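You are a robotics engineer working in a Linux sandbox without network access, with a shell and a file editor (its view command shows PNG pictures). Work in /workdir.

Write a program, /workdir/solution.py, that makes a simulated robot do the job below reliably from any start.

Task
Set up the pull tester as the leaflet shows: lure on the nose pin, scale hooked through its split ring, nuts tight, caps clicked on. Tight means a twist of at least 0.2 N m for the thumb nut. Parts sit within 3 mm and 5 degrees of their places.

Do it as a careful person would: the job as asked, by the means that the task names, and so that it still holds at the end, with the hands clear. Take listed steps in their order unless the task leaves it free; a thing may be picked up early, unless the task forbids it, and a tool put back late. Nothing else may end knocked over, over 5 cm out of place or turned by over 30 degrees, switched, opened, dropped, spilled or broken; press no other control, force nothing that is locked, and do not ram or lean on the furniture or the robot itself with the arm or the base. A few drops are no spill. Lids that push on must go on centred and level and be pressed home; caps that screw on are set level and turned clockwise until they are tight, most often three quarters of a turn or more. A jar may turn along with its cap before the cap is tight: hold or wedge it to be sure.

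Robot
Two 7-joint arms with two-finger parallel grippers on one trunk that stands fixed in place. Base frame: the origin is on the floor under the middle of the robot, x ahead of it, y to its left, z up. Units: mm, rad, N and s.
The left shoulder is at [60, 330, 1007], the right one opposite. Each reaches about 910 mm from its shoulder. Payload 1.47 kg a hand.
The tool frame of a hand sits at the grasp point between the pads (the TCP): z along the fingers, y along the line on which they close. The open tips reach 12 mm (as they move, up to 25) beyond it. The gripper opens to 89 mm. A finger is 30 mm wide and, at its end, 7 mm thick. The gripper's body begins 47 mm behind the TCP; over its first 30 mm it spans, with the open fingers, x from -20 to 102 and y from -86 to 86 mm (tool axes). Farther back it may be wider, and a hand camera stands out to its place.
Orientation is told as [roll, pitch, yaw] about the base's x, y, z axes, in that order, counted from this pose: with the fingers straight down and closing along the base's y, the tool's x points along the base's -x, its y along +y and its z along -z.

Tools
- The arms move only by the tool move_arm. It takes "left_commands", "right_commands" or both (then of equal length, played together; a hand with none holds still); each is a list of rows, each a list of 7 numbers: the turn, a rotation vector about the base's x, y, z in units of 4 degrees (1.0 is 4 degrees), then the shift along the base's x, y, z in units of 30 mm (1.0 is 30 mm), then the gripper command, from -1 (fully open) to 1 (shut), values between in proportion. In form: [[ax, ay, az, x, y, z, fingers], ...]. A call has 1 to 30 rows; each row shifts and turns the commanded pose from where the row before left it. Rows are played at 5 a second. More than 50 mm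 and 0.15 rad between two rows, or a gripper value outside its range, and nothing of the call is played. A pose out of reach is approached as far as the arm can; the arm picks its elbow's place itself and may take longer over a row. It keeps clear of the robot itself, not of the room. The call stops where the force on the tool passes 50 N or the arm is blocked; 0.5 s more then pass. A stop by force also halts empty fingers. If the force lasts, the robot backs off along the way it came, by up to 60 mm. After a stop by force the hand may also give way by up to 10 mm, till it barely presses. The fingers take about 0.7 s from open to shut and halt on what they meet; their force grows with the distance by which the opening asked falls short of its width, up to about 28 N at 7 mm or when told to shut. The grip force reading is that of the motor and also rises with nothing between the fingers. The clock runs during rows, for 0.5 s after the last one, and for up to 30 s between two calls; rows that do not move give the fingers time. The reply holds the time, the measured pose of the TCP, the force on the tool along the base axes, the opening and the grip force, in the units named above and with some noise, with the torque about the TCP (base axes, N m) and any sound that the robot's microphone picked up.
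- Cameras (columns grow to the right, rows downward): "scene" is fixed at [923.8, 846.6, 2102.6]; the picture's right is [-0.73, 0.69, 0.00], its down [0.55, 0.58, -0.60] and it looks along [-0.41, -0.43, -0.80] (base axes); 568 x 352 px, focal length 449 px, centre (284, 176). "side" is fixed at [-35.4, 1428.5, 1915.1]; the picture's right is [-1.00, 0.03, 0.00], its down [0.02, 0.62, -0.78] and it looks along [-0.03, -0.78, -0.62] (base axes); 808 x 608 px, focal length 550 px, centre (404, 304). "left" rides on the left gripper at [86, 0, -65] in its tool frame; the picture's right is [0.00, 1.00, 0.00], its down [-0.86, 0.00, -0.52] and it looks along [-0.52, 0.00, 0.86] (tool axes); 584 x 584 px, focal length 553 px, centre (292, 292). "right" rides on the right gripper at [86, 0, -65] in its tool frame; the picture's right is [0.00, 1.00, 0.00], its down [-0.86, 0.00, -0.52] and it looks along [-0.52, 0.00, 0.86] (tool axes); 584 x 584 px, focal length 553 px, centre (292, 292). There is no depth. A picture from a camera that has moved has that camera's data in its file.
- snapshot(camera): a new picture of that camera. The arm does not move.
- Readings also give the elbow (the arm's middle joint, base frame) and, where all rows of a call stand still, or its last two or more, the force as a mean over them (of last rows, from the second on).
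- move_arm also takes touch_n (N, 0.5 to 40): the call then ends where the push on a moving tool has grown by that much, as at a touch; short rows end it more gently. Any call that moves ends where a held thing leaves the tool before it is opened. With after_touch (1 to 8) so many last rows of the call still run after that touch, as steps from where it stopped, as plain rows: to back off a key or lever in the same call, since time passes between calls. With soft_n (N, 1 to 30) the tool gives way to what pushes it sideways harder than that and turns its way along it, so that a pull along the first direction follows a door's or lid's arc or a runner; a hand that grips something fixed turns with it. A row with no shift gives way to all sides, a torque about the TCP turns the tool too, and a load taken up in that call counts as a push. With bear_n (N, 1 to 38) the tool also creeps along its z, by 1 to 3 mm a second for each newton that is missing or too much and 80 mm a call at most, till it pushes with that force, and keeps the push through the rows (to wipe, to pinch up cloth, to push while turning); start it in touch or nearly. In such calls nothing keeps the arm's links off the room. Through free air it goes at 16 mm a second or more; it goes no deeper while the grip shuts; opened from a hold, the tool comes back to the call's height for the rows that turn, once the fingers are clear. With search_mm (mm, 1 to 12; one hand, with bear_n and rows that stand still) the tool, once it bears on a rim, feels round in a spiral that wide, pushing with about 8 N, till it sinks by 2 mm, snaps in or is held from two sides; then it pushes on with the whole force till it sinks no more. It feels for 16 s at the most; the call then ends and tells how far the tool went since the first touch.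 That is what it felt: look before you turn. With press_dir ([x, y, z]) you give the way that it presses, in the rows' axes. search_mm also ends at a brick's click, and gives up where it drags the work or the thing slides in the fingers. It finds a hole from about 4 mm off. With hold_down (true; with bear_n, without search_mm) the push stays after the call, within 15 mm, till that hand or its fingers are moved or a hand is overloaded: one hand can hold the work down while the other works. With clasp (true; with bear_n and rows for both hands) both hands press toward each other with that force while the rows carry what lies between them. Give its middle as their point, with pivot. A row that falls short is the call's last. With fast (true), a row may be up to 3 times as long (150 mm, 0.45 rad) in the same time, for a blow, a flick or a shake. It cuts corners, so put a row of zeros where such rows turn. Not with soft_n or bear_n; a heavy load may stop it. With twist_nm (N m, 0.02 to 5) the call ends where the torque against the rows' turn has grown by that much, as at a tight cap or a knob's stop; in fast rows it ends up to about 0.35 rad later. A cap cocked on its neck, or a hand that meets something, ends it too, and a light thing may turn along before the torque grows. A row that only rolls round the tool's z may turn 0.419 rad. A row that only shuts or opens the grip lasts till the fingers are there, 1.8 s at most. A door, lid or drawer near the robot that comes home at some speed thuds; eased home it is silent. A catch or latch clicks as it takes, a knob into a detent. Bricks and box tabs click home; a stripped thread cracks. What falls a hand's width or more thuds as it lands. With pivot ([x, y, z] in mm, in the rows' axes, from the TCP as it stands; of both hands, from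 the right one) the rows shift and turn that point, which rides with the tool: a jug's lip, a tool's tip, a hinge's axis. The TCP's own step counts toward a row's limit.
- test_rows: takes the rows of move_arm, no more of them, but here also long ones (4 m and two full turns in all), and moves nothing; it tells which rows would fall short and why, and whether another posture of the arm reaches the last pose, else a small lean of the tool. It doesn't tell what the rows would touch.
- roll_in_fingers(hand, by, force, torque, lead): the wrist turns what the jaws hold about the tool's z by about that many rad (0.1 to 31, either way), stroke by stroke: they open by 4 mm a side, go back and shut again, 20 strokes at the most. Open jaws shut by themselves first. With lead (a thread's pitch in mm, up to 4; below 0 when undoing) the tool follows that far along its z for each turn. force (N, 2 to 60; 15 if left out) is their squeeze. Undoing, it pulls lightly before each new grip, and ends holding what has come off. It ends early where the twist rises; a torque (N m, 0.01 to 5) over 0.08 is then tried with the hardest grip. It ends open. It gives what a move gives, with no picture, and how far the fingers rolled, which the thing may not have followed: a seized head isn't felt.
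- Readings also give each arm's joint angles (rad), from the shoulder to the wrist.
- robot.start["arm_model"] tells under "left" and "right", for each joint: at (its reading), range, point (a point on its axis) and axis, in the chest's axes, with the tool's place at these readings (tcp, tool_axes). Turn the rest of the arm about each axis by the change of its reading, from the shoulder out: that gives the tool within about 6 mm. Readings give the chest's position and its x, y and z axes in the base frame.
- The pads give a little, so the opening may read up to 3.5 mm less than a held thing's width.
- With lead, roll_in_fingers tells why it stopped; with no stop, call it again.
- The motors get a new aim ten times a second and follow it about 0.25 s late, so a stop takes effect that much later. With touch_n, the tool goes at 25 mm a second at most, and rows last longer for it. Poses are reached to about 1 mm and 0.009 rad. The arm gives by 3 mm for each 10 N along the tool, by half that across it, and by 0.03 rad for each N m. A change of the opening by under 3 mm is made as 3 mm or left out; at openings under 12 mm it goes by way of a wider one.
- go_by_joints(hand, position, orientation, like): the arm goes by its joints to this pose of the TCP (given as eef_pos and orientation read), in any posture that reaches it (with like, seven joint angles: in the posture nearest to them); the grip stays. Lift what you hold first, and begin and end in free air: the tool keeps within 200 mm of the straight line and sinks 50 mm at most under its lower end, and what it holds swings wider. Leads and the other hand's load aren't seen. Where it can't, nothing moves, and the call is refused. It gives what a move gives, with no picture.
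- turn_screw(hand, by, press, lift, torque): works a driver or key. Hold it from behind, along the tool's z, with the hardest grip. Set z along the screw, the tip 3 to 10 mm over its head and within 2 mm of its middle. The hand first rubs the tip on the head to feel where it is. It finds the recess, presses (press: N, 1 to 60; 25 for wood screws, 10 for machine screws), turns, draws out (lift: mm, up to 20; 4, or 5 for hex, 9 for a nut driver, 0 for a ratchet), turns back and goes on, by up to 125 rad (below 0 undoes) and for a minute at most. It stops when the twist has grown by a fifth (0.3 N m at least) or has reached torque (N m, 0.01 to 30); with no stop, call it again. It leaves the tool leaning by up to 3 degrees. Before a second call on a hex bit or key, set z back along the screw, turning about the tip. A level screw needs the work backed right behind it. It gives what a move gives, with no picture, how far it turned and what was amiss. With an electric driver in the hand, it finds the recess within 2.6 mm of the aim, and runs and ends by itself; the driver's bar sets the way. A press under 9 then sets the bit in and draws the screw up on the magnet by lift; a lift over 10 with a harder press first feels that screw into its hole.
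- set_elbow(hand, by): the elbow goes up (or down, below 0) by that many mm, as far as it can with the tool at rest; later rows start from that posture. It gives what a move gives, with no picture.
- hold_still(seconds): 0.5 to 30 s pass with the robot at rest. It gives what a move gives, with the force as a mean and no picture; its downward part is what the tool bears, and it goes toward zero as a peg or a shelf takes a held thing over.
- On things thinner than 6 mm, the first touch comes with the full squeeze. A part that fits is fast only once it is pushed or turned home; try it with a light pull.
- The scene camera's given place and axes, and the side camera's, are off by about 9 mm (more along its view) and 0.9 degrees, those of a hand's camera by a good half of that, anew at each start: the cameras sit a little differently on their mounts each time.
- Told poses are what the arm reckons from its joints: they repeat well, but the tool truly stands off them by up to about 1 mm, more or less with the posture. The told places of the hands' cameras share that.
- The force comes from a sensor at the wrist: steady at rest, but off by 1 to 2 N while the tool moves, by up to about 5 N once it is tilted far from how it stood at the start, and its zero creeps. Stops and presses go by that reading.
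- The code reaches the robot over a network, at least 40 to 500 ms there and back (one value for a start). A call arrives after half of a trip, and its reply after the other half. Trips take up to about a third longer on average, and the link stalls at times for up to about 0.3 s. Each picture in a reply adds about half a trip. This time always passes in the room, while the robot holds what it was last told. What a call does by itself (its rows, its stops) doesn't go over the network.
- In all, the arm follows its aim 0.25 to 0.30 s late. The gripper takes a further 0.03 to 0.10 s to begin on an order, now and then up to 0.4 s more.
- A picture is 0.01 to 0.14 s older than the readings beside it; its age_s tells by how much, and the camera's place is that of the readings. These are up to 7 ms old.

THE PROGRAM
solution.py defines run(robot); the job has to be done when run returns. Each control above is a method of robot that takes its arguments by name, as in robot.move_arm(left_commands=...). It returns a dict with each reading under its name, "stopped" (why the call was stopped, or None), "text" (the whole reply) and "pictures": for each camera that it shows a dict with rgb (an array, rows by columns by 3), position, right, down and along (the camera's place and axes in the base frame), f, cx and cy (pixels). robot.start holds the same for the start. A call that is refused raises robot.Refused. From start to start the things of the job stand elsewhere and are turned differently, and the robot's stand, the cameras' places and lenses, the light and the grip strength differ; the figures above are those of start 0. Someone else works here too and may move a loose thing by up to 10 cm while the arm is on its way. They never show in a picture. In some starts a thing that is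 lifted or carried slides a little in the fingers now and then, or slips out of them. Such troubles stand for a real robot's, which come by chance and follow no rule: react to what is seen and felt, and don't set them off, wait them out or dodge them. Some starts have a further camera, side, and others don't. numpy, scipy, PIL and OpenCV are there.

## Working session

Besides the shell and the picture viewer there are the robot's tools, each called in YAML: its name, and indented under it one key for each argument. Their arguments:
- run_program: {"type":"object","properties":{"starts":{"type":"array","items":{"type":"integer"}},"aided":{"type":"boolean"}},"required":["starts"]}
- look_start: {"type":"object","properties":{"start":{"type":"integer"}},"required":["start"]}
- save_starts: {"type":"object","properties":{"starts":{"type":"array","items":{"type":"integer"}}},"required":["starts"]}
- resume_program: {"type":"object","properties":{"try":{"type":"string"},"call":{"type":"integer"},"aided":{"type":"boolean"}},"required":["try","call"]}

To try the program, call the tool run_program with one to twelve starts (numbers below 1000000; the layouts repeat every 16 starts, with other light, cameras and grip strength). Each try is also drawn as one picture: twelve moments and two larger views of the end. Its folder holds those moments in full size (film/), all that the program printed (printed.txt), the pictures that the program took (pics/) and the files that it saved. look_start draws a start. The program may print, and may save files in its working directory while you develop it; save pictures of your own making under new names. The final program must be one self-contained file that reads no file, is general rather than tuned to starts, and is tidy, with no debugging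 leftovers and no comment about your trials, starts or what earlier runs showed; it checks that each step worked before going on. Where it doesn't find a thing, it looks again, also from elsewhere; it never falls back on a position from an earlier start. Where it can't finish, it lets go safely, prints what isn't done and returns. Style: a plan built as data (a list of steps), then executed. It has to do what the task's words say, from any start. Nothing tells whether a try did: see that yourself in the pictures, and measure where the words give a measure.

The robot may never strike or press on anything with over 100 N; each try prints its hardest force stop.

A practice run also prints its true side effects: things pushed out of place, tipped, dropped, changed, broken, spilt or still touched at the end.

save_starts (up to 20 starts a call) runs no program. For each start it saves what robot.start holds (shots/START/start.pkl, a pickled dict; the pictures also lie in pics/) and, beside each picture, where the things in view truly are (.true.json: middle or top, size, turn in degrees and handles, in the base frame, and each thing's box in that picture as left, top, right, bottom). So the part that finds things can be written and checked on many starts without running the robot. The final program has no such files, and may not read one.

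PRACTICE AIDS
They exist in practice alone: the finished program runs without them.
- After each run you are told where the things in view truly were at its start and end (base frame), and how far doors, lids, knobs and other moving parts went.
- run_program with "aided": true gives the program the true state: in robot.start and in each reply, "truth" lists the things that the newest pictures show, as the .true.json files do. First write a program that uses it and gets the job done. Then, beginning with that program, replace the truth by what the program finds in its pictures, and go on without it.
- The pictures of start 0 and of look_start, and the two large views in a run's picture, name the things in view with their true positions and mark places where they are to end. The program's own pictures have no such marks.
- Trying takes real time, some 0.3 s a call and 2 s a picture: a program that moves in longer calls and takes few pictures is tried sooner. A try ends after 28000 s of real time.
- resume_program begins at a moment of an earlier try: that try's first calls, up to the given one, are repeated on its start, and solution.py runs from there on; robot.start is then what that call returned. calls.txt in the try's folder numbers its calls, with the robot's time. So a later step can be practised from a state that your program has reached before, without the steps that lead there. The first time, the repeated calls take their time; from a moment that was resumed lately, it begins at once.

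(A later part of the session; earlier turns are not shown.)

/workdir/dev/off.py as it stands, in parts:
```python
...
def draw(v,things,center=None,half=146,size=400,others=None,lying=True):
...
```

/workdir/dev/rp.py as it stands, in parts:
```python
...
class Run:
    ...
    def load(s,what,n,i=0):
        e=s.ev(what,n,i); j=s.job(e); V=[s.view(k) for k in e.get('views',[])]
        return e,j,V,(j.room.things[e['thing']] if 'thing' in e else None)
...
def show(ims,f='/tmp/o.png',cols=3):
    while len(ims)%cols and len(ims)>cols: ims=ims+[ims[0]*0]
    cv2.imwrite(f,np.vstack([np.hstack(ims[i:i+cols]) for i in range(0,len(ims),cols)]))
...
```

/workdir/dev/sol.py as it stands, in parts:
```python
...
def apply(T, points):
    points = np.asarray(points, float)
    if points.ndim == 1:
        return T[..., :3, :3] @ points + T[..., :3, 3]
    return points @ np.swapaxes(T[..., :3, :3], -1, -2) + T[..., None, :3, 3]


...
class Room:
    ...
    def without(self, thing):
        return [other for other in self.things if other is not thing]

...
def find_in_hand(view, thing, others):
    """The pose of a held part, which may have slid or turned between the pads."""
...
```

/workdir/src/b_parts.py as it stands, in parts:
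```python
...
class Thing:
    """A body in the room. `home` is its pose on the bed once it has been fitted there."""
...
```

```bash
cd /workdir; cut -c1-230 runs/013_start0/mylog.txt | awk '/===== lever/{p=1} p' | head -150
```

```text
116 223s 72c ===== lever
122 233s 77c refit lever at [558.5  -8.7 767.6] tilt 15.9 /16 err [-0.5  0.3  0.6] dyaw 0 moved 1.3
122 233s 78c LOST guard [ 619. -156.  781.]
122 233s 79c refit post at [624.3  -9.3 780.1] tilt 0.1 /0 err [-0.7  0.7  0.1] dyaw 3 moved 0.7
122 233s 80c found guard [ 627. -163.  793.] tilt 0 0.8/0.51
122 233s 82c carry right w 19.7 lean 21>10 tip [5.3 0.  5.3] last
136 271s 84c bed moved [-0.37 -0.23 -0.05  0.28] now [753.92  -6.61 764.9 ]
136 271s 84c load slid [ 0.4 -0.1 -0. ] [-0.2  0.3  0.2] off [ 0.  -0.2 30.2] [-0.4 -0.2 -0.2]
139 293s 84c   > the right tool went since the first touch: [1.0, -0.8, -0.6]
141 294s 84c bed moved [ 0.89 -0.13 -0.12 -0.42] now [754.81  -6.73 764.78]
141 294s 84c load slid [-0.2  0.1 -0.8] [ 0.  -0.6 -0.2] off [ 0.7 -1.3  0.4] [0.2 1.3 1.3]
150 307s 86c bed moved [-0.35 -0.32 -0.08  0.23] now [754.45  -7.05 764.71]
150 307s 88c refit lever at [ 728.3 -139.9  785.3] tilt 0.8 /0 err [-0.7  0.1  0.3] dyaw -0 moved 1.4
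150 307s 90c refit post at [ 674.4 -161.8  780.1] tilt 0.2 /0 err [-0.6  0.2  0.1] dyaw -1 moved 0.9
150 307s 91c refit guard at [ 607.6 -160.2  782. ] tilt 1.6 /0 err [-12.4  -5.2   1. ] dyaw 8 BAD moved 22.3
150 307s 91c sits? off [ 0.4 -1.8 -0.6] [-0.5  0.6  1.9]
150 307s 91c ===== pivot cap
157 322s 93c refit pivot cap at [ 608.6 -389.6  747.8] tilt 0.1 /0 err [-0.4  0.4 -0.2] dyaw 0 moved 1.1
157 322s 94c refit peg cap at [ 584.6 -316.5  758.2] tilt 0.0 /0 err [-0.4  0.5  0.2] dyaw 0 moved 1.1
157 322s 95c carry right w 19 lean 10>10 tip [10.   0.   7.8] last
170 348s 97c bed moved [ 0.41  0.72 -0.05 -0.36] now [754.86  -6.33 764.65]
170 348s 97c load slid [-0.5  0.1  0.7] [ 0.  -0.4  0. ] off [ 0.2 -1.1 17.6] [0.2 0.4 0. ]
174 353s 97c load slid [ 0.5  0.  -0.4] [0.  0.3 0. ] off [ 0.8 -0.2  0.9] [ 0.  -0.6 -0. ]
183 366s 99c bed moved [-0.16 -0.46  0.41  0.41] now [754.56  -6.91 765.  ]
183 366s 100c refit pivot cap at [ 784.4 -136.6  786. ] tilt 0.4 /0 err [-0.6 -0.6  0. ] dyaw 0 moved 0.7
183 366s 100c sits? off [0.2 0.4 1. ] [-0.2  0.4 -0. ]
183 366s 100c push right lean 17
189 380s 100c   > 
190 383s 100c   > heard: snap
197 391s 102c refit pivot cap at [ 784.3 -136.9  784.6] tilt 0.5 /0 err [-0.7  0.1 -0.4] dyaw 0 moved 1.4
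197 391s 103c sits? off [ 0.1  0.1 -0.3] [0.2 0.5 0. ]
197 391s 103c ===== scale
203 399s 107c refit scale at [ 709.4 -351.4  757.6] tilt 3.9 /4 err [-0.6  0.6  0.6] dyaw -0 moved 1.0
203 399s 109c carry right w 28 lean 24>20 tip [  0.  -12.6   9.5] last
215 426s 110c load slid [-0.6  0.1  0.9] [-0.  -0.3  0.2] off [-0.  -0.6 24.5] [-0.3 -0.1 -0.3]
219 432s 111c load slid [ 0.1  0.  -0.3] [-0.  -0.4  0. ] off [-0.4  0.1  0.6] [-0.5  0.1  0. ]
228 445s 114c refit scale at [753.9 -52.7 788. ] tilt 0.0 /0 err [-1.1  0.3 -0. ] dyaw 0 moved 0.3
228 445s 114c sits? off [-0.3  0.5  0.8] [0.  0.  0.2]
228 445s 114c ===== peg cap
234 455s 117c refit peg cap at [ 585. -317.  758.] tilt 0.0 /0 err [-0.  0.  0.] dyaw 0 moved 0.6
234 455s 118c carry right w 19 lean 10>10 tip [5.1 0.  7. ] last
246 479s 120c load slid [-0.3  0.1  0.4] [-0.1 -0.3 -0. ] off [-0.6 -0.7 18.8] [-0.2  0.2  0. ]
250 484s 120c bed moved [ 1.    0.05  0.17 -0.53] now [755.81  -6.44 765.06]
250 484s 120c load slid [ 0.4 -0.  -0.4] [0.1 0.1 0. ] off [0.8 0.6 1.9] [-0.1 -0.3  0. ]
259 497s 123c bed moved [-1.26 -0.55  0.01  0.58] now [754.55  -6.98 765.07]
259 497s 124c refit peg cap at [ 754.9 -137.7  806.2] tilt 0.4 /0 err [-0.1  0.3  0.2] dyaw 0 moved 0.5
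259 497s 124c sits? off [0.3 1.  2.1] [0.1 0.3 0. ]
259 497s 124c push right lean -17
265 512s 124c   > heard: snap
273 524s 126c bed moved [-0.2   0.1  -0.    0.23] now [754.35  -6.87 765.07]
273 524s 127c refit peg cap at [ 754.7 -138.1  804.9] tilt 1.1 /0 err [-0.3 -0.1  0.9] dyaw 0 moved 1.4
273 524s 128c sits? off [-0.3  0.6  0.8] [ 0.2 -1.1 -0. ]
273 524s 128c ===== left post
279 533s 129c bed moved [ 0.26 -0.31 -0.27 -0.3 ] now [754.61  -7.18 764.79]
279 533s 131c refit post at [624.8  -9.9 780.1] tilt 0.1 /0 err [-0.2  0.1  0.1] dyaw -0 moved 0.7
279 533s 131c refit bridge at [594.8 165.3 763.5] tilt 0.0 /0 err [-0.2  0.3  0.5] dyaw -1 moved 0.3
279 533s 133c carry left w 15.8 lean 10>10 tip [ 2.2  0.  21.4] last
285 547s 135c confirm True [ 0.1  0.7 -0.3]
293 563s 136c load slid [ 2.2 -0.6 -0.4] [0.6 9.1 0.1] off [ 1.9  0.  21. ] [ 0.6 -9.   0. ]
296 579s 136c   > the left tool went since the first touch: [4.8, 0.1, -10.2] / stopped in row 3 (left hand): it sank and bears again, or is held from two sides; the commanded pose is now the measured one
298 580s 136c load slid [-0.5 -0.  -0.4] [-0.4 -8.8 -0. ] off [ 5.1 -0.2  1.9] [-0.5  8.5  0.3]
300 582s 137c load slid [-2.7  0.4  1.8] [-0.3 -0.3 -0.2] off [ 2.9 -0.6 20. ] [-0.8  8.8  0.5]
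302 584s 137c load slid [-0.4  0.1  0.9] [ 0.5  0.7 -0.3] off [-0.7  0.5 16.5] [ 0.4 -0.6  0.5]
305 598s 137c   > the left tool went since the first touch: [-1.0, 0.9, 0.2] / stopped in row 3 (left hand): it sank and bears again, or is held from two sides; the commanded pose is now the measured one
307 599s 137c load slid [0.1 0.2 0.6] [ 0.   1.3 -0.1] off [-1.2  0.2 -3.1] [-1.3 -2.7 -0.1]
309 601s 138c load slid [ 0.4 -0.3  0.9] [ 0.3 10.2 -0. ] off [-0.5  1.3 18.5] [ -1.1 -12.9   0. ]
310 603s 138c SETBACK the left post does not go into its place
315 613s 139c load slid [-0.7  0.3 -1.5] [ -0.2 -11.9  -0. ] off [-95.1 -62.8   6.6] [-0.2 11.9  0. ]
325 628s 141c refit post at [627.3  -9.9 780.1] tilt 0.1 /0 err [0.3 0.1 0.1] dyaw -0 moved 2.8
325 628s 142c carry left w 15.8 lean 10>10 tip [ 2.2  0.  21.4] last
337 651s 144c load slid [4.2 0.3 1. ] [-0.   3.2  0.4] off [ 3.8  0.3 20.9] [-0.2 -3.4 -0. ]
340 662s 144c   > the left tool went since the first touch: [4.1, 0.0, -12.3] / stopped in row 3 (left hand): it sank and bears again, or is held from two sides; the commanded pose is now the measured one
342 663s 144c load slid [-1.5  0.1 -0.3] [-0.3  0.5 -0.2] off [ 3.7 -0.2 -0.4] [-1.2 -1.3 -0.1]
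344 665s 144c load slid [ 0.9 -0.4  0. ] [0.8 1.3 0. ] off [ 5.1 -0.1 20.9] [-0.6 -2.5  0. ]
346 667s 145c load slid [-0.3  0.4  0.3] [-0.6  0.1  0. ] off [-0.7  0.7 18.6] [-0.5 -0.2 -0.1]
349 677s 145c   > the left tool went since the first touch: [4.2, 0.6, -11.9] / stopped in row 3 (left hand): it sank and bears again, or is held from two sides; the commanded pose is now the measured one
351 678s 145c load slid [-0.4  0.1 -0.3] [-0.2 -1.1 -0.1] off [ 4.3 -0.5 -0.5] [-1.3  0.5 -0.1]
353 680s 146c load slid [ 0.9 -0.1  0.6] [0.2 2.2 0. ] off [ 5.5  0.4 20.9] [-1.1 -1.7 -0.1]
354 682s 146c SETBACK the left post does not go into its place
359 692s 146c load slid [-5.6 -0.5 -0.5] [ 0.2 -3.5 -0. ] off [-97.6 -62.2   4.6] [ 0.1  3.4 -0.7]
369 706s 149c refit post at [628.6  -9.5 780.1] tilt 0.1 /0 err [0.6 0.5 0.1] dyaw -0 moved 1.1
369 706s 149c carry left w 15.8 lean 10>10 tip [-7.6  0.  19.7] last
381 729s 150c load slid [ 0.9 -0.2 -0.6] [-0.3 -0.6  0.1] off [ 0.7  0.4 21.8] [-0.4  0.7 -0.2]
385 735s 151c load slid [ 1.  -0.1 -0.2] [0.1 1.2 0.4] off [1.1 0.3 1.2] [-0.4 -1.5 -0.4]
394 747s 154c refit post at [719.1  53.  794.3] tilt 0.1 /0 err [ 0.1 -0.   0.3] dyaw 1 moved 1.8
394 747s 154c sits? off [-0.1  0.1 -0.4] [0.1 0.1 0.9]
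394 747s 154c ===== right post
400 755s 155c bed moved [ 0.69 -0.08  0.07 -0.18] now [755.7   -6.56 764.69]
400 755s 158c refit post at [ 675.5 -161.4  780.2] tilt 0.1 /0 err [ 0.5 -0.4  0.2] dyaw 0 moved 1.2
400 755s 159c refit guard at [ 620.5 -154.1  781.3] tilt 0.2 /0 err [0.5 0.9 0.3] dyaw -0 moved 14.3
400 755s 160c carry right w 15.8 lean -10>-10 tip [-2.2  0.  37.4] last
414 788s 162c bed moved [-1.37 -0.1  -0.06  0.32] now [754.33  -6.66 764.62]
414 788s 162c load slid [0.1 0.2 0.5] [0.4 0.4 0. ] off [ 1.4  0.  20.9] [ 0.3 -0.3 -0.4]
418 793s 162c load slid [ 0.5 -0.1 -0.3] [0.2 0.3 0.2] off [-0.6 -0.  -0.7] [ 0.1 -0.1 -0.2]
427 806s 165c refit post at [718.5 -21.8 794.5] tilt 0.2 /0 err [-0.5  0.2  0.5] dyaw 2 moved 0.8
427 806s 165c sits? off [-0.2  0.1 -0.2] [0.2 0.  2. ]
427 806s 165c ===== guard
433 814s 167c bed moved [ 2.03 -0.01  0.04 -0.63] now [756.71  -6.65 764.74]
433 814s 167c refit guard at [ 619.8 -154.9  780.3] tilt 0.2 /0 err [-0.2  0.1 -0.7] dyaw 0 moved 1.4
433 814s 168c carry left w 68.8 lean 20>20 tip [-10.4   0.   54.7] last
439 827s 169c confirm True [-0.2  0.7 -0.4]
447 840s 170c bed moved [-1.89  0.31 -0.02  0.59] now [754.83  -6.31 764.72]
447 840s 170c load slid [ 0.4 -0.1  0.1] [-0.1  0.2  0. ] off [ 2.5 -0.1 54. ] [ 0.2  0.2 -0.5]
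451 847s 171c load slid [ 0.5 -0.1 -0.4] [-0.1  0.  -0.1] off [ 0.1  0.  -0.6] [ 0.1 -0.2 -0.1]
460 859s 173c refit guard at [719.4  16.4 809.1] tilt 0.1 /0 err [0.4 0.4 0.1] dyaw -0 moved 0.6
460 859s 173c sits? off [ 0.5  1.  -0.6] [ 0.  -0.1 -0. ]
462 864s 173c END
```

```bash
cd /workdir; for s in 5 12; do echo "#### $s"; cut -c1-200 runs/013_start$s/mylog.txt | awk '/===== lever/{p=1} p' | grep -v "bed moved" | sed 's/stopped in row.*//' | head -75; done
```

```text
#### 5
120 251s 69c ===== lever
126 263s 72c refit lever at [ 660.  -175.8  771. ] tilt 0.1 /0 err [ 0.   1.2 -0. ] dyaw -0 moved 0.9
126 263s 72c refit pivot cap at [ 786.5 -187.7  747.7] tilt 0.0 /0 err [-0.5  0.3 -0.3] dyaw 0 moved 0.6
126 263s 74c carry right w 19.7 lean 10>10 tip [5.3 0.  5.3] last
140 296s 76c load slid [-0.1 -0.1  0.1] [-0.1 -0.2 -0.1] off [ 1.5 -0.4 29.2] [-0.3  0.4  0.2]
144 302s 76c load slid [-0.2  0.  -0.2] [ 0.  -0.5 -0. ] off [-0.3  0.   0.4] [ 0.1  0.3 -0. ]
153 317s 79c refit lever at [678.1 -37.3 784.5] tilt 0.5 /0 err [ 0.1  0.7 -0.5] dyaw 0 moved 1.1
153 317s 80c refit guard at [568.4 -54.6 782.4] tilt 0.7 /0 err [-1.6  0.4  1.4] dyaw 1 moved 2.2
153 317s 80c sits? off [-0.3 -0.1 -0.6] [-0.4  0.3 -0.3]
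153 317s 80c ===== pivot cap
159 328s 83c refit pivot cap at [ 787.  -187.2  747.3] tilt 0.0 /0 err [ 0.   0.8 -0.7] dyaw 0 moved 0.8
159 328s 83c carry right w 19 lean 20>20 tip [-9.8  0.   9.4] last
171 354s 85c load slid [-0.4 -0.2  0.2] [-0.3 -0.5 -0.1] off [-0.8  0.6 17.6] [ 0.3 -0.6 -0. ]
175 360s 85c load slid [ 0.7 -0.  -0.4] [-0.   0.7 -0. ] off [ 0.6 -0.2  0.8] [0.1 0.7 0. ]
176 362s 85c   > heard: snap
184 375s 88c refit pivot cap at [735.1 -36.2 785. ] tilt 0.3 /0 err [ 0.1  0.8 -1. ] dyaw 0 moved 0.2
184 375s 88c sits? off [0.6 0.  0.9] [-0.1  0.3 -0. ]
184 375s 88c push right lean 17
191 392s 88c   > 
199 404s 91c refit pivot cap at [735.2 -36.4 785.2] tilt 0.5 /0 err [-0.8  0.6 -0.8] dyaw 0 moved 0.3
199 404s 91c sits? off [ 0.4 -0.   1. ] [0.1 0.5 0. ]
199 404s 91c ===== scale
205 414s 93c refit scale at [ 666.1 -309.6  753.2] tilt 89.9 /90 err [-0.9 -0.6 -0.8] dyaw 0 moved 0.5
205 414s 107c carry right w 16 lean -0>50 tip [3. 0. 8.] via [485. 160. 749.] tilt 40
209 438s 108c confirm True [ 0.1  0.2 -0.8]
217 456s 109c load slid [ 1.9 -0.3 -3.9] [-0.2  0.6  0.2] off [-216.4  118.7  -12.6] [ -61.2    0.9 -168.6]
227 474s 112c refit scale at [482.2 155.3 748.5] tilt 3.2 /3 err [-0.8 -0.7  0.5] dyaw 0 moved 9.4
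227 474s 113c refit post at [574.6  89.9 779.3] tilt 0.0 /0 err [-0.4 -0.1 -0.7] dyaw 0 moved 0.7
227 474s 114c refit post at [498.6  27.9 769.8] tilt 0.1 /0 err [-0.4 -0.1 -0.2] dyaw -1 moved 0.8
227 474s 114c carry left w 28 lean -7>-10 tip [ 0.  -1.   2.6] last
233 491s 115c confirm True [ 0.1  0.6 -0.4]
241 510s 117c load slid [ 0.2 -0.1  0.5] [-0.5  0.2  0. ] off [-1.5 -0.2 24.4] [ 0.1 -0.5  0.1]
245 517s 117c load slid [-0.  0.  0.] [-0.2 -0.1  0. ] off [ 1.1 -0.1  0.2] [-0.  -0.2 -0.1]
254 532s 122c refit scale at [705.5  47.5 786.5] tilt 0.3 /0 err [-0.5  1.5 -1.5] dyaw -0 moved 0.2
254 532s 122c sits? off [ 1.  -0.2  0.1] [-0.3 -0.  -0. ]
254 532s 122c ===== peg cap
261 545s 124c refit peg cap at [488.8 -90.3 747.5] tilt 0.0 /0 err [-0.2  0.7 -0.5] dyaw 0 moved 0.8
261 545s 126c carry right w 19 lean -10>-10 tip [5.1 0.  7. ] last
275 580s 129c load slid [-1.   0.   0.8] [-0.3 -0.7  0. ] off [-0.1  0.9 17.8] [ 0.4 -0.6 -0. ]
279 587s 129c load slid [ 0.3  0.1 -0.3] [-0.2  0.1  0. ] off [ 0.2 -0.4  1.5] [-0.1  0.   0. ]
280 589s 129c   > heard: snap
288 602s 133c refit peg cap at [704.6 -37.5 804.9] tilt 0.7 /0 err [-0.4  0.5 -1.1] dyaw 0 moved 1.0
288 602s 133c sits? off [ 0.2 -0.4  2.1] [ 0.3 -0.6  0. ]
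288 602s 133c push right lean 9
294 617s 133c   > 
302 628s 135c refit peg cap at [705.7 -36.6 805.1] tilt 0.4 /0 err [-0.3  0.4 -0.9] dyaw 0 moved 1.4
302 628s 135c sits? off [1.1 0.5 2.3] [-0.4 -0.   0. ]
302 628s 136c push left lean 17
310 651s 136c   > 
318 663s 140c refit peg cap at [705.8 -37.  805.4] tilt 0.5 /0 err [-0.2  1.  -0.6] dyaw 0 moved 0.6
318 663s 140c sits? off [ 0.9 -0.3  2.6] [-0.4  0.2 -0. ]
318 663s 140c push left lean 17
324 679s 140c   > 
332 691s 143c refit peg cap at [706.1 -37.4 805.4] tilt 0.4 /0 err [ 0.1  0.6 -0.6] dyaw 0 moved 0.5
332 691s 143c sits? off [ 0.9 -0.6  2.5] [-0.4  0.1 -0. ]
332 691s 143c push left lean 17
338 706s 144c   > 
346 718s 146c refit peg cap at [706.5 -37.9 805.5] tilt 0.2 /0 err [ 0.5  1.1 -0.5] dyaw 0 moved 0.7
346 718s 147c sits? off [ 1.  -1.1  2.7] [-0.2 -0.  -0. ]
346 718s 147c push left lean 17
352 733s 147c   > 
360 745s 150c refit peg cap at [706.7 -38.1 805.3] tilt 0.2 /0 err [-0.3  0.9 -0.7] dyaw 0 moved 0.4
360 745s 150c sits? off [ 1.1 -1.2  2.5] [ 0.2 -0.2 -0. ]
360 745s 150c push left lean 17
366 760s 150c   > 
374 771s 153c refit peg cap at [707.1 -39.  805.8] tilt 0.6 /0 err [ 0.1  1.  -0.2] dyaw 0 moved 1.1
374 771s 153c sits? off [ 1.1 -2.1  2.8] [-0.6  0.   0. ]
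374 771s 154c carry right w 19 lean -10>-10 tip [-4.2  0.   1.8] last
380 785s 155c confirm True [-0.3 -0.4 -0.6]
384 794s 155c   > heard: pop
388 799s 156c load slid [-1.2 -0.   1.3] [-0.3  3.5  0.1] off [ 1.3  1.  23.8] [-0.2  3.3  0. ]
389 802s 156c SETBACK the hand met something on its way
394 809s 156c load slid [-0.2 -0.  -0.3] [ 0.8 -0.8 -0.2] off [ 7.8 -5.1 23.7] [-1.5 -0.6  0. ]
404 825s 161c refit peg cap at [703.1 -52.5 795.3] tilt 61.7 /16 err [  1.1 -10.5 -26.7] dyaw 0 BAD moved 33.1
404 825s 161c sits? off [  1.2 -15.1  -7.4] [54.5 28.7 -0. ]
#### 12
118 210s 71c ===== lever
124 219s 73c refit lever at [ 698.3 -124.5  771.3] tilt 0.0 /0 err [ 0.3 -0.5  0.3] dyaw 0 moved 0.6
124 219s 75c carry right w 19.7 lean 20>20 tip [-35.5   0.    9.2] last
138 249s 78c load slid [ 0.   0.1 -0.8] [-0.1 -2.4  0.1] off [ 0.6  0.6 30.9] [-0.2  2.2  0.2]
141 261s 78c   > the right tool went since the first touch: [-0.9, -0.3, -1.5] / 
143 261s 79c load slid [ 0.1 -0.  -0. ] [ 0.2 -2.2 -0.7] off [-0.6  0.6  0.2] [ 0.3  1.9 -0.4]
152 273s 82c refit lever at [728.3  11.8 785. ] tilt 1.1 /0 err [ 0.3 -1.2  0. ] dyaw 0 moved 1.3
152 273s 83c sits? off [-0.3  0.  -0.6] [-1.1  0.3 -0.5]
152 273s 83c ===== pivot cap
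159 284s 85c refit pivot cap at [666.4 161.1 758.1] tilt 0.0 /0 err [ 0.4 -0.9  0.1] dyaw 0 moved 0.8
159 284s 86c refit post at [625.3 139.1 780.2] tilt 0.0 /0 err [ 0.3 -0.9  0.2] dyaw -1 moved 0.6
159 284s 87c refit thumb nut at [560.2 115.2 747.2] tilt 0.0 /0 err [ 0.2 -0.8  0.2] dyaw 0 moved 0.6
159 284s 88c carry left w 19 lean 30>30 tip [-9.3  0.  10.8] last
165 298s 89c confirm True [-0.1  0.8 -0.1]
173 314s 90c load slid [0.2 0.1 0.1] [-0.  -0.3 -0. ] off [ 0.  -0.4 18.3] [ 0.  -0.6 -0. ]
176 322s 90c   > the left tool went since the first touch: [-0.3, 0.5, -1.1] / heard: snap / 
178 323s 90c load slid [-0.1 -0.  -0. ] [ 0.1 -0.5  0. ] off [ 0.  -0.1  0.3] [ 0.1 -0.4 -0. ]
187 335s 92c refit pivot cap at [784.9  12.4 785.3] tilt 0.6 /0 err [-0.1 -0.6  0.3] dyaw 0 moved 0.4
187 335s 92c sits? off [0.2 0.1 0.4] [-0.6  0.2  0. ]
187 335s 93c push left lean -34
193 350s 93c   > 
202 363s 95c refit pivot cap at [785.4  12.4 784.9] tilt 0.8 /0 err [ 0.4 -0.6 -0.1] dyaw 0 moved 0.7
202 363s 95c sits? off [ 0.2  0.1 -0.1] [ 0.2  0.8 -0. ]
202 363s 95c ===== scale
210 374s 99c refit scale at [ 820.8 -219.9  761.8] tilt 6.2 /6 err [-0.2 -0.9  0.8] dyaw -0 moved 0.9
210 374s 101c carry right w 28 lean 55>60 tip [  0.  -45.4  22.7] last
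220 397s 102c REFUSED go_by_joints it found no way there; nothing moved
226 413s 103c load slid [-6.  -0.6  3.2] [-0.4  0.4 -0.5] off [-1.1  0.7 17.9] [ 0.4 -0.4  0.3]
230 418s 103c load slid [ 0.7 -0.1  1.4] [0.3 0.3 0.2] off [-0.3  1.5 -0.3] [0.5 0.7 0.3]
239 430s 106c refit scale at [755.1  95.3 787.8] tilt 0.1 /0 err [ 0.1  0.3 -0.2] dyaw -0 moved 2.3
239 430s 106c sits? off [ 0.1 -0.4  0.4] [0.1 0.1 0.6]
239 430s 106c ===== peg cap
245 437s 108c refit peg cap at [531.1  19.5 748. ] tilt 0.0 /0 err [ 0.1 -0.5 -0. ] dyaw 0 moved 0.6
245 437s 108c refit guard at [620.2  -5.6 781.3] tilt 0.0 /0 err [ 0.2 -0.6  0.3] dyaw -0 moved 0.8
245 437s 110c carry right w 19 lean 20>20 tip [-9.8  0.   9.4] last
258 464s 111c load slid [-0.1  0.2  0.3] [ 0.1 -0.   0. ] off [-0.1 -0.5 18.3] [-0.2  0.1  0. ]
262 468s 112c load slid [ 0.2 -0.  -0.1] [ 0.  -0.1  0. ] off [0.3 0.7 1.6] [-0.1  0.   0. ]
263 470s 112c   > heard: snap
271 481s 115c refit peg cap at [755.4  12.2 806.2] tilt 0.0 /0 err [ 0.4 -0.8  0.2] dyaw 0 moved 0.7
271 481s 115c sits? off [0.4 0.7 2.3] [-0. -0. -0.]
271 481s 115c push left lean 26
279 500s 117c   > 
287 510s 120c refit peg cap at [756.   12.3 805.9] tilt 0.1 /0 err [ 0.  -0.7 -0.1] dyaw 0 moved 0.7
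287 510s 120c sits? off [0.9 0.3 2.1] [ 0.1  0.1 -0. ]
287 510s 120c push left lean 26
293 523s 120c   > 
301 532s 123c refit peg cap at [756.   11.9 806.1] tilt 0.3 /0 err [-0.  -0.1  0.1] dyaw 0 moved 0.5
301 532s 124c sits? off [0.7 0.2 2.3] [ 0.1 -0.3  0. ]
301 532s 124c push left lean 26
307 546s 124c   > 
315 556s 127c refit peg cap at [756.3  11.4 805.7] tilt 0.3 /0 err [ 0.3 -0.6 -0.3] dyaw 0 moved 0.7
315 556s 127c sits? off [ 0.8 -0.3  2. ] [ 0.2 -0.2 -0. ]
315 556s 128c push left lean 26
321 569s 128c   > 
329 579s 130c refit peg cap at [756.3  11.6 806.2] tilt 0.4 /0 err [ 0.3 -0.4  0.2] dyaw 0 moved 0.5
329 579s 131c sits? off [ 0.8 -0.4  2.5] [-0.4  0.1  0. ]
329 579s 131c push left lean 26
335 592s 131c   > 
343 601s 133c refit peg cap at [756.9  10.7 806.1] tilt 0.1 /0 err [-0.1 -0.3  0.1] dyaw 0 moved 1.1
343 601s 133c sits? off [ 0.9 -0.8  2.3] [ 0.1 -0.1 -0. ]
343 601s 133c push left lean 26
349 613s 134c   > 
357 623s 137c refit peg cap at [757.1  10.4 806.2] tilt 0.1 /0 err [ 0.1 -0.6  0.2] dyaw 0 moved 0.4
357 623s 137c sits? off [ 1.1 -1.2  2.4] [-0.  -0.1 -0. ]
357 623s 137c push left lean 26
363 636s 137c   > 
371 646s 140c refit peg cap at [757.1  10.3 805.5] tilt 0.3 /0 err [ 0.1 -0.7 -0.5] dyaw 0 moved 0.7
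371 646s 140c sits? off [ 0.7 -1.4  1.8] [ 0.2 -0.1  0. ]
371 646s 140c push left lean 26
377 659s 141c   > 
385 668s 143c refit peg cap at [757.8   9.6 806. ] tilt 0.2 /0 err [-0.2 -0.4 -0. ] dyaw 0 moved 1.1
385 668s 144c sits? off [ 1.2 -1.9  2.3] [-0.2  0.2  0. ]
385 668s 144c push left lean 26
391 681s 144c   > 
399 691s 147c refit peg cap at [757.8   9.3 805.9] tilt 0.3 /0 err [-0.2 -0.7 -0.1] dyaw 0 moved 0.3
```

```bash
cd /workdir; ./dev/x <<'EOF'
r=Run('013_start0')
ims=[]
for n in (293,298,307,337,342,381):
    e,j,V,t=r.load('hand',n)
    v=V[0]; T0=t.T.copy()
    T=find_in_hand(v,t,j.room.without(t))
    a=Thing(t.kind,T0); b=Thing(t.kind,T)
    ims.append(draw(v,[b],apply(T0,(0,0,25)),130,480,others=j.room.without(t),lying=False))
    print(n,[ (x['centre'],x['tilt'],x['yaw']) for x in v.truth if 'post' in x['name']], a.middle,b.middle)
show(ims)
EOF
```

```text
293 [([719.0, 52.0, 815.0], 0, -90.0), ([675.0, -162.0, 780.0], 0, -87.0)] [718.96  52.03 815.61] [721.09  52.64 816.4 ]
298 [([723.0, 52.0, 796.0], 9, -90.0), ([675.0, -162.0, 780.0], 0, -87.0)] [724.5   52.88 796.31] [724.01  52.91 796.67]
307 [([719.0, 53.0, 794.0], 2, -91.0), ([675.0, -162.0, 780.0], 0, -87.0)] [717.8   53.4  792.28] [718.02  53.18 791.67]
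337 [([719.0, 54.0, 816.0], 0, -90.0), ([675.0, -162.0, 780.0], 0, -87.0)] [718.73  53.73 815.8 ] [723.04  53.46 815.51]
342 [([720.0, 53.0, 794.0], 3, -90.0), ([675.0, -162.0, 780.0], 0, -87.0)] [724.22  52.81 794.01] [722.73  52.73 794.16]
381 [([719.0, 53.0, 815.0], 0, -90.0), ([675.0, -162.0, 780.0], 0, -87.0)] [718.82  53.47 815.12] [719.63  53.69 815.84]
```

View /tmp/o.png

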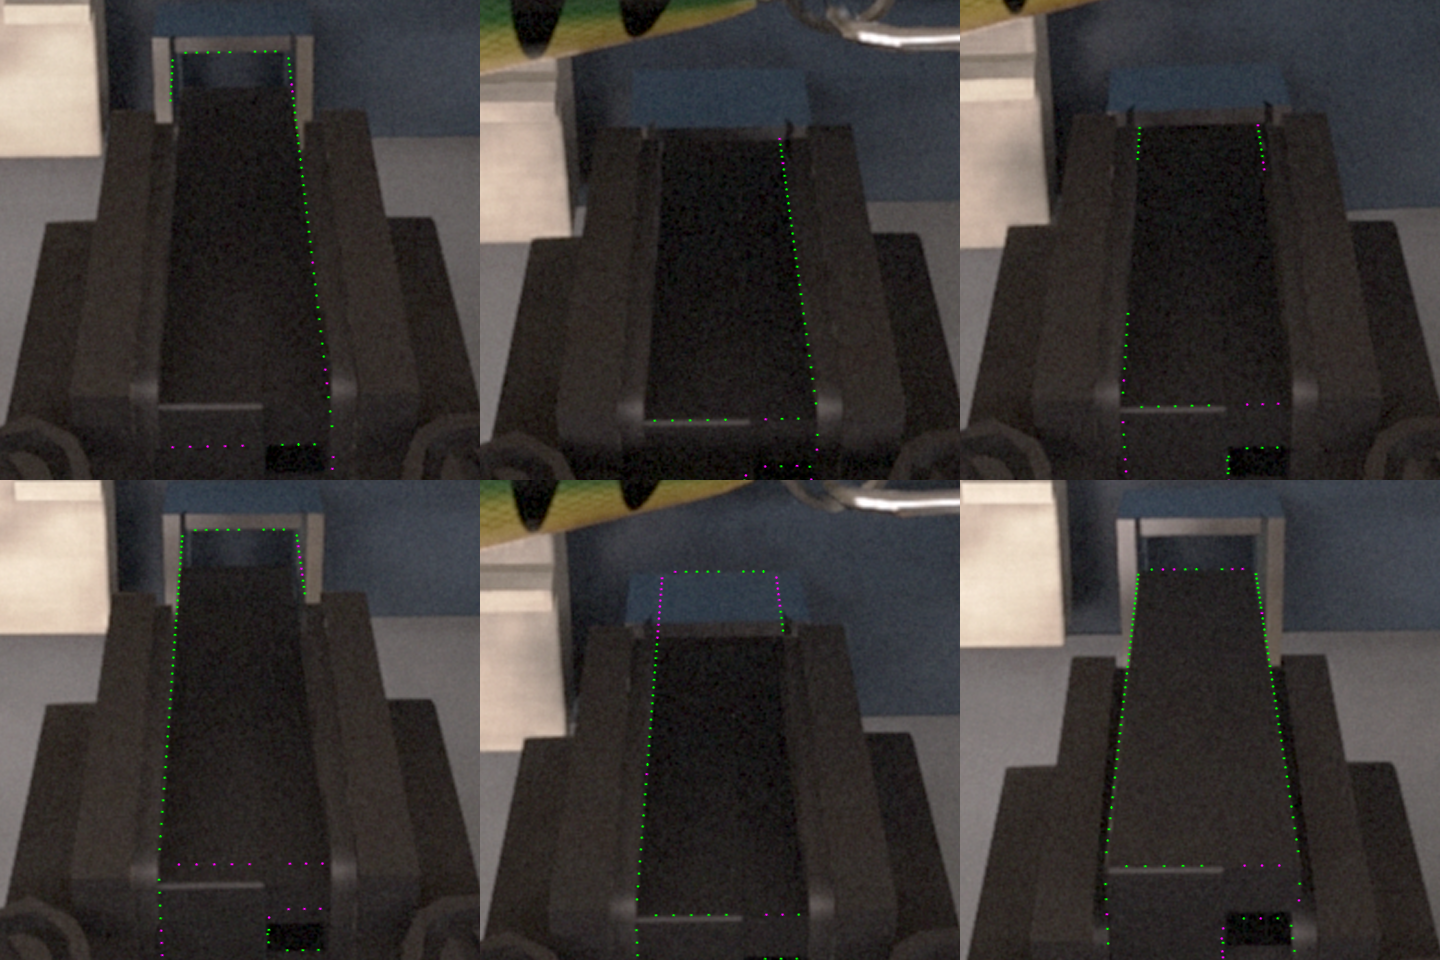

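```bash
cd /workdir; sed 's/stopped in row/SIR/' runs/013_start5/mycalls.txt | awk '$1>=170 && $1<=192 || $1>=274 && $1<=296' | cut -c1-220; echo; sed 's/stopped in row/SIR/' runs/013_start0/mycalls.txt | awk '$1>=170 && $1<=191 || $1>=246 && $1<=267' | cut -c1-220
```

```text
170 354.0 mo r n2 {'touch_n': 6} [734.4, -34.0, 826.9] [0.0, 0.351, -2.098] F[-0.4, 0.7, -0.9] M[0.0, -0.1, -0.02] w18.8 28.0 
172 356.1 mo r n1 {'touch_n': 6} [734.6, -34.2, 823.6] [-0.007, 0.361, -2.1] F[-0.2, 0.9, -1.0] M[-0.03, -0.06, -0.03] w18.8 27.8 
173 358.8 mo r n9 {'touch_n': 4} [735.3, -35.2, 809.5] [-0.005, 0.361, -2.1] F[-1.2, 0.9, 0.8] M[-0.06, -0.1, -0.04] w18.8 28.0 
174 359.9 mo r n1  [735.3, -35.2, 809.5] [-0.005, 0.361, -2.1] F[-1.0, 1.0, 1.2] M[-0.05, -0.13, -0.05] w18.8 28.1 
176 362.2 mo r n1  [735.3, -35.1, 808.4] [-0.005, 0.361, -2.1] F[0.0, 1.1, -0.8] M[-0.05, -0.04, -0.02] w28.0 0.0 heard: snap
177 365.0 mo r n8  [735.5, -35.5, 883.9] [-0.005, 0.361, -2.1] F[-0.3, 0.8, -0.6] M[-0.02, -0.08, -0.04] w28.0 0.0 
178 366.9 mo r n1  [735.4, -35.3, 883.5] [-0.005, 0.361, -2.1] F[-0.4, 0.8, -0.8] M[-0.02, -0.1, -0.04] w88.8 0.0 
179 368.8 go r n0  [707.8, -33.9, 893.5] [0.237, 0.152, -1.531] F[-0.6, 0.5, -0.5] M[-0.01, -0.09, -0.03] w88.8 0.0 
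180 369.9 mo r n1  [707.9, -33.9, 893.6] [0.236, 0.154, -1.534] F[-0.4, 0.3, -0.5] M[0.0, -0.08, -0.01] w88.8 0.1 
182 373.6 go r n0  [727.9, -101.9, 874.9] [-0.531, 0.583, -2.672] F[-0.1, 1.1, -1.4] M[0.14, -0.11, -0.05] w88.8 0.1 
183 374.6 mo r n1  [728.2, -102.2, 874.9] [-0.529, 0.583, -2.67] F[-0.4, 1.1, -1.5] M[0.14, -0.13, -0.05] w88.8 0.1 
185 377.9 go r n0  [727.9, -102.9, 924.6] [-0.529, 0.583, -2.67] F[-0.6, 1.1, -0.9] M[0.08, -0.12, -0.09] w88.8 0.1 
186 380.8 go r n0  [741.6, -35.0, 883.2] [0.002, 0.3, -3.136] F[0.1, 0.1, -0.6] M[0.0, 0.0, -0.01] w88.8 0.0 
187 381.9 mo r n1  [741.5, -35.3, 883.3] [0.002, 0.3, -3.136] F[0.0, 0.0, -0.6] M[0.01, -0.02, -0.02] w88.8 0.1 
188 384.5 mo r n2 {'touch_n': 6} [741.7, -36.0, 840.9] [0.002, 0.298, 3.138] F[-0.2, 0.3, -0.5] M[-0.03, -0.04, -0.02] w88.8 0.0 
189 386.2 mo r n1  [741.7, -36.0, 840.9] [0.002, 0.298, 3.138] F[-0.2, 0.4, -0.6] M[-0.04, -0.05, -0.02] w0.0 22.8 
190 389.2 mo r n11 {'touch_n': 4} [742.1, -35.5, 821.1] [-0.004, 0.305, 3.136] F[-0.3, 0.2, 0.1] M[0.01, -0.1, -0.01] w0.0 22.2 SIR 10 (right hand): the force on the tool changed by as much as was asked; the commanded po
191 392.4 mo r n12 {'bear_n': 30} [743.6, -34.9, 820.5] [-0.009, 0.312, 3.135] F[-14.4, -5.8, 29.1] M[-0.16, 0.48, 0.02] w0.0 22.2 
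192 395.0 mo r n8  [741.9, -35.5, 857.7] [-0.005, 0.305, 3.136] F[-0.5, 0.6, -0.6] M[-0.07, -0.1, -0.03] w0.0 23.0 
274 580.5 mo r n2 {'touch_n': 6} [704.2, -35.2, 844.9] [0.002, -0.173, 1.047] F[-0.5, 0.3, -0.7] M[0.0, -0.09, -0.01] w18.8 27.8 
276 582.8 mo r n1 {'touch_n': 6} [704.7, -35.4, 843.9] [-0.009, -0.161, 1.049] F[-0.3, 0.5, -0.1] M[-0.03, -0.04, -0.01] w18.8 28.1 
277 585.6 mo r n10 {'touch_n': 4} [704.5, -35.8, 828.2] [-0.009, -0.164, 1.049] F[-0.5, 0.5, 3.5] M[-0.02, -0.06, -0.01] w18.8 28.3 
278 586.8 mo r n1  [704.5, -35.8, 828.2] [-0.011, -0.164, 1.049] F[-0.4, 0.7, 3.3] M[-0.03, -0.07, -0.01] w18.8 28.0 
280 589.1 mo r n1  [704.3, -36.2, 825.2] [-0.009, -0.164, 1.049] F[-0.3, 0.4, -0.2] M[-0.03, -0.05, -0.02] w27.7 0.0 heard: snap
281 591.6 mo r n8  [704.3, -35.6, 882.2] [-0.011, -0.164, 1.049] F[-0.2, 0.3, -0.6] M[-0.01, -0.04, 0.0] w27.7 0.0 
282 593.4 mo r n1  [704.3, -35.6, 882.0] [-0.011, -0.164, 1.049] F[-0.2, 0.4, -0.4] M[-0.02, -0.04, -0.01] w88.5 0.0 
283 595.6 go r n0  [678.1, -39.7, 912.9] [-0.242, 0.15, 1.534] F[-0.5, 0.2, -0.9] M[-0.08, -0.06, -0.01] w88.5 0.0 
284 596.7 mo r n1  [678.1, -38.6, 912.7] [-0.237, 0.152, 1.536] F[-0.1, -0.3, -0.4] M[0.04, 0.0, 0.0] w88.5 0.1 
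286 600.4 go r n0  [663.5, 9.0, 897.8] [0.515, 0.481, -2.883] F[-0.5, -0.1, 0.2] M[0.01, 0.01, 0.0] w88.5 0.0 
287 601.5 mo r n1  [663.9, 8.7, 898.1] [0.513, 0.483, -2.885] F[-0.2, -0.2, 0.0] M[0.02, 0.02, 0.0] w88.5 0.1 
289 606.4 go r n0  [713.9, -31.3, 881.7] [0.0, 0.15, -2.618] F[-0.2, 0.6, -0.9] M[-0.05, -0.05, -0.02] w88.5 0.1 
290 607.5 mo r n1  [713.9, -31.5, 881.8] [0.0, 0.15, -2.62] F[0.0, 0.5, -0.4] M[-0.04, -0.01, -0.01] w88.5 0.1 
291 609.3 mo r n1 {'touch_n': 6} [714.0, -31.7, 859.8] [0.0, 0.15, -2.618] F[-0.1, 0.7, -0.3] M[-0.07, -0.03, -0.02] w88.5 0.1 
292 611.0 mo r n1  [713.9, -31.7, 859.9] [0.0, 0.15, -2.618] F[-0.1, 0.7, -0.3] M[-0.07, -0.02, -0.02] w0.0 21.3 
293 613.9 mo r n11 {'touch_n': 4} [713.6, -31.7, 839.4] [0.0, 0.15, -2.618] F[-0.2, 0.1, 0.4] M[0.01, -0.07, -0.01] w0.0 21.8 SIR 10 (right hand): the force on the tool changed by as much as was asked; the commanded pose
294 617.2 mo r n12 {'bear_n': 30} [714.4, -30.1, 839.2] [0.0, 0.157, -2.62] F[-13.9, -4.9, 30.1] M[-0.27, 0.55, -0.06] w0.0 22.1 
295 619.3 mo r n6  [712.8, -32.8, 854.3] [-0.001, 0.148, -2.62] F[-0.5, 0.4, -0.9] M[-0.04, -0.08, -0.01] w0.0 21.3 
296 621.3 mo r n1  [713.9, -32.2, 856.3] [-0.001, 0.15, -2.62] F[-0.6, 0.1, -0.5] M[0.0, -0.11, -0.01] w88.8 0.0 

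171 349.7 mo r n1 {'touch_n': 6} [789.6, -134.5, 825.4] [0.005, 0.174, -2.874] F[0.0, 0.1, 0.0] M[-0.03, 0.01, 0.0] w18.7 28.4 
172 352.3 mo r n9 {'touch_n': 4} [789.9, -135.2, 811.1] [0.0, 0.181, -2.892] F[-0.3, -0.1, 2.5] M[-0.04, 0.0, -0.01] w18.7 28.0 
173 353.2 mo r n1  [789.8, -135.2, 811.1] [0.0, 0.181, -2.892] F[-0.1, -0.2, 2.8] M[-0.03, 0.06, -0.01] w18.7 27.8 
175 354.8 mo r n1  [789.7, -134.9, 808.7] [0.0, 0.18, -2.892] F[-0.2, 0.2, 0.0] M[-0.03, -0.02, -0.01] w27.9 0.0 
176 357.3 mo r n8  [786.7, -135.7, 884.0] [-0.002, 0.174, -2.892] F[0.1, 0.1, 0.2] M[-0.01, 0.0, 0.01] w27.9 0.1 
177 359.1 mo r n1  [786.5, -135.9, 884.1] [-0.002, 0.172, -2.892] F[-0.1, 0.2, 0.1] M[-0.04, -0.01, -0.01] w88.9 0.1 
178 361.1 go r n0  [754.5, -115.5, 891.7] [0.34, 0.218, -2.278] F[-0.3, 0.2, 0.0] M[-0.03, -0.05, 0.0] w88.9 0.0 
179 362.0 mo r n1  [754.6, -115.4, 891.8] [0.339, 0.22, -2.28] F[-0.1, 0.2, 0.0] M[-0.04, -0.01, -0.01] w88.9 0.1 
181 364.9 go r n0  [767.6, -179.1, 888.8] [-0.415, 0.3, 3.013] F[-0.4, 0.5, -0.3] M[-0.06, -0.05, -0.03] w88.9 0.0 
182 365.8 mo r n1  [767.8, -179.3, 888.4] [-0.413, 0.298, 3.012] F[0.0, 0.2, 0.2] M[-0.04, 0.02, 0.0] w88.9 0.0 
184 369.2 go r n0  [791.5, -134.6, 884.7] [0.0, 0.3, -2.882] F[0.0, 0.3, -0.1] M[-0.05, 0.0, -0.02] w88.9 0.0 
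185 370.2 mo r n1  [791.4, -134.5, 884.7] [0.0, 0.302, -2.883] F[0.0, 0.1, 0.0] M[-0.02, 0.0, -0.01] w88.9 0.0 
186 372.6 mo r n2 {'touch_n': 6} [791.4, -134.4, 842.1] [0.0, 0.302, -2.875] F[-0.1, 0.3, 0.3] M[-0.05, 0.02, -0.01] w88.9 0.0 
187 374.1 mo r n1  [791.3, -134.4, 842.2] [0.0, 0.302, -2.875] F[0.1, 0.3, 0.2] M[-0.06, 0.02, -0.01] w0.0 20.0 
188 377.1 mo r n11 {'touch_n': 4} [792.5, -134.5, 822.3] [-0.002, 0.3, -2.884] F[-0.3, 0.0, 0.8] M[-0.03, -0.02, 0.0] w0.0 22.4 SIR 11 (right hand): the force on the tool changed by as much as was asked; the commanded po
189 380.3 mo r n12 {'bear_n': 30} [796.4, -133.6, 820.7] [0.0, 0.318, -2.883] F[-10.6, -2.8, 29.7] M[-0.19, 0.46, -0.01] w0.0 22.5 
190 382.6 mo r n7  [791.9, -134.8, 855.5] [0.002, 0.3, -2.883] F[-0.1, 0.3, -0.3] M[-0.04, -0.02, -0.02] w0.0 20.1 heard: snap
191 384.4 mo r n1  [791.8, -134.8, 855.0] [0.002, 0.298, -2.883] F[-0.1, 0.2, -0.1] M[-0.03, -0.02, -0.02] w88.9 0.0 
247 480.1 mo r n1 {'touch_n': 6} [755.5, -138.2, 844.2] [-0.007, 0.173, -2.358] F[-0.1, 0.4, 0.1] M[-0.07, -0.01, -0.01] w18.7 28.0 
248 483.0 mo r n9 {'touch_n': 4} [755.8, -137.0, 830.1] [0.002, 0.181, -2.356] F[0.0, 0.3, 0.8] M[-0.08, 0.03, 0.0] w18.7 28.3 SIR 9 (right hand): the force on the tool changed by as much as was asked; the commanded pose
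249 483.9 mo r n1  [755.8, -137.0, 830.1] [0.002, 0.181, -2.356] F[-0.1, 0.4, 0.5] M[-0.09, 0.01, 0.0] w18.7 28.3 
251 485.8 mo r n1  [755.8, -137.0, 830.1] [0.002, 0.181, -2.356] F[0.1, 0.5, 0.0] M[-0.09, 0.02, 0.01] w27.9 0.1 
252 488.0 mo r n7  [755.0, -137.3, 882.5] [0.002, 0.181, -2.356] F[0.1, 0.4, -0.2] M[-0.07, 0.01, -0.01] w27.9 0.0 
253 489.8 mo r n1  [755.5, -137.2, 883.4] [0.002, 0.181, -2.358] F[0.0, 0.4, 0.0] M[-0.08, 0.02, -0.02] w88.9 0.1 
254 491.9 go r n0  [725.4, -116.2, 911.6] [0.337, 0.222, -2.281] F[-0.1, 0.4, 0.0] M[-0.05, 0.0, -0.03] w88.9 0.1 
255 492.8 mo r n1  [725.7, -116.2, 911.8] [0.335, 0.22, -2.283] F[0.0, 0.3, 0.2] M[-0.05, 0.02, -0.02] w88.9 0.1 
257 496.1 go r n0  [739.6, -180.8, 909.4] [-0.419, 0.293, 3.011] F[-0.1, 0.3, 0.2] M[-0.06, 0.0, 0.0] w88.9 0.1 
258 497.0 mo r n1  [739.5, -180.5, 909.0] [-0.417, 0.295, 3.012] F[0.2, 0.4, 0.1] M[-0.08, 0.04, -0.01] w88.9 0.2 
260 502.8 go r n0  [758.4, -131.3, 884.5] [0.002, -0.297, 1.049] F[0.0, 0.5, 0.2] M[-0.1, 0.0, -0.01] w88.9 0.1 
261 503.7 mo r n1  [759.1, -131.1, 884.8] [0.002, -0.297, 1.049] F[0.1, 0.4, 0.1] M[-0.08, 0.02, 0.0] w88.9 0.1 
262 505.3 mo r n1 {'touch_n': 6} [758.6, -131.6, 862.6] [0.0, -0.307, 1.042] F[0.1, 0.5, 0.0] M[-0.09, 0.02, -0.01] w88.9 0.1 
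263 506.8 mo r n1  [758.6, -131.7, 862.5] [0.0, -0.307, 1.042] F[0.1, 0.7, 0.2] M[-0.11, 0.02, -0.01] w0.0 23.0 
264 509.4 mo r n11 {'touch_n': 4} [759.7, -131.0, 841.7] [0.002, -0.298, 1.049] F[-0.3, 0.4, 0.9] M[-0.09, -0.02, -0.02] w0.0 22.1 SIR 10 (right hand): the force on the tool changed by as much as was asked; the commanded
265 512.5 mo r n12 {'bear_n': 30} [760.5, -130.3, 840.0] [-0.014, -0.302, 1.051] F[-14.2, -2.6, 29.5] M[-0.33, 0.51, -0.09] w0.0 21.7 heard: snap
266 514.7 mo r n6  [758.4, -131.1, 857.4] [-0.004, -0.295, 1.047] F[0.0, 0.8, 0.7] M[-0.15, 0.01, -0.02] w0.0 22.5 
267 516.5 mo r n1  [758.4, -131.4, 858.0] [-0.004, -0.295, 1.047] F[-0.1, 0.4, 0.2] M[-0.08, -0.01, -0.01] w88.9 0.0 
```

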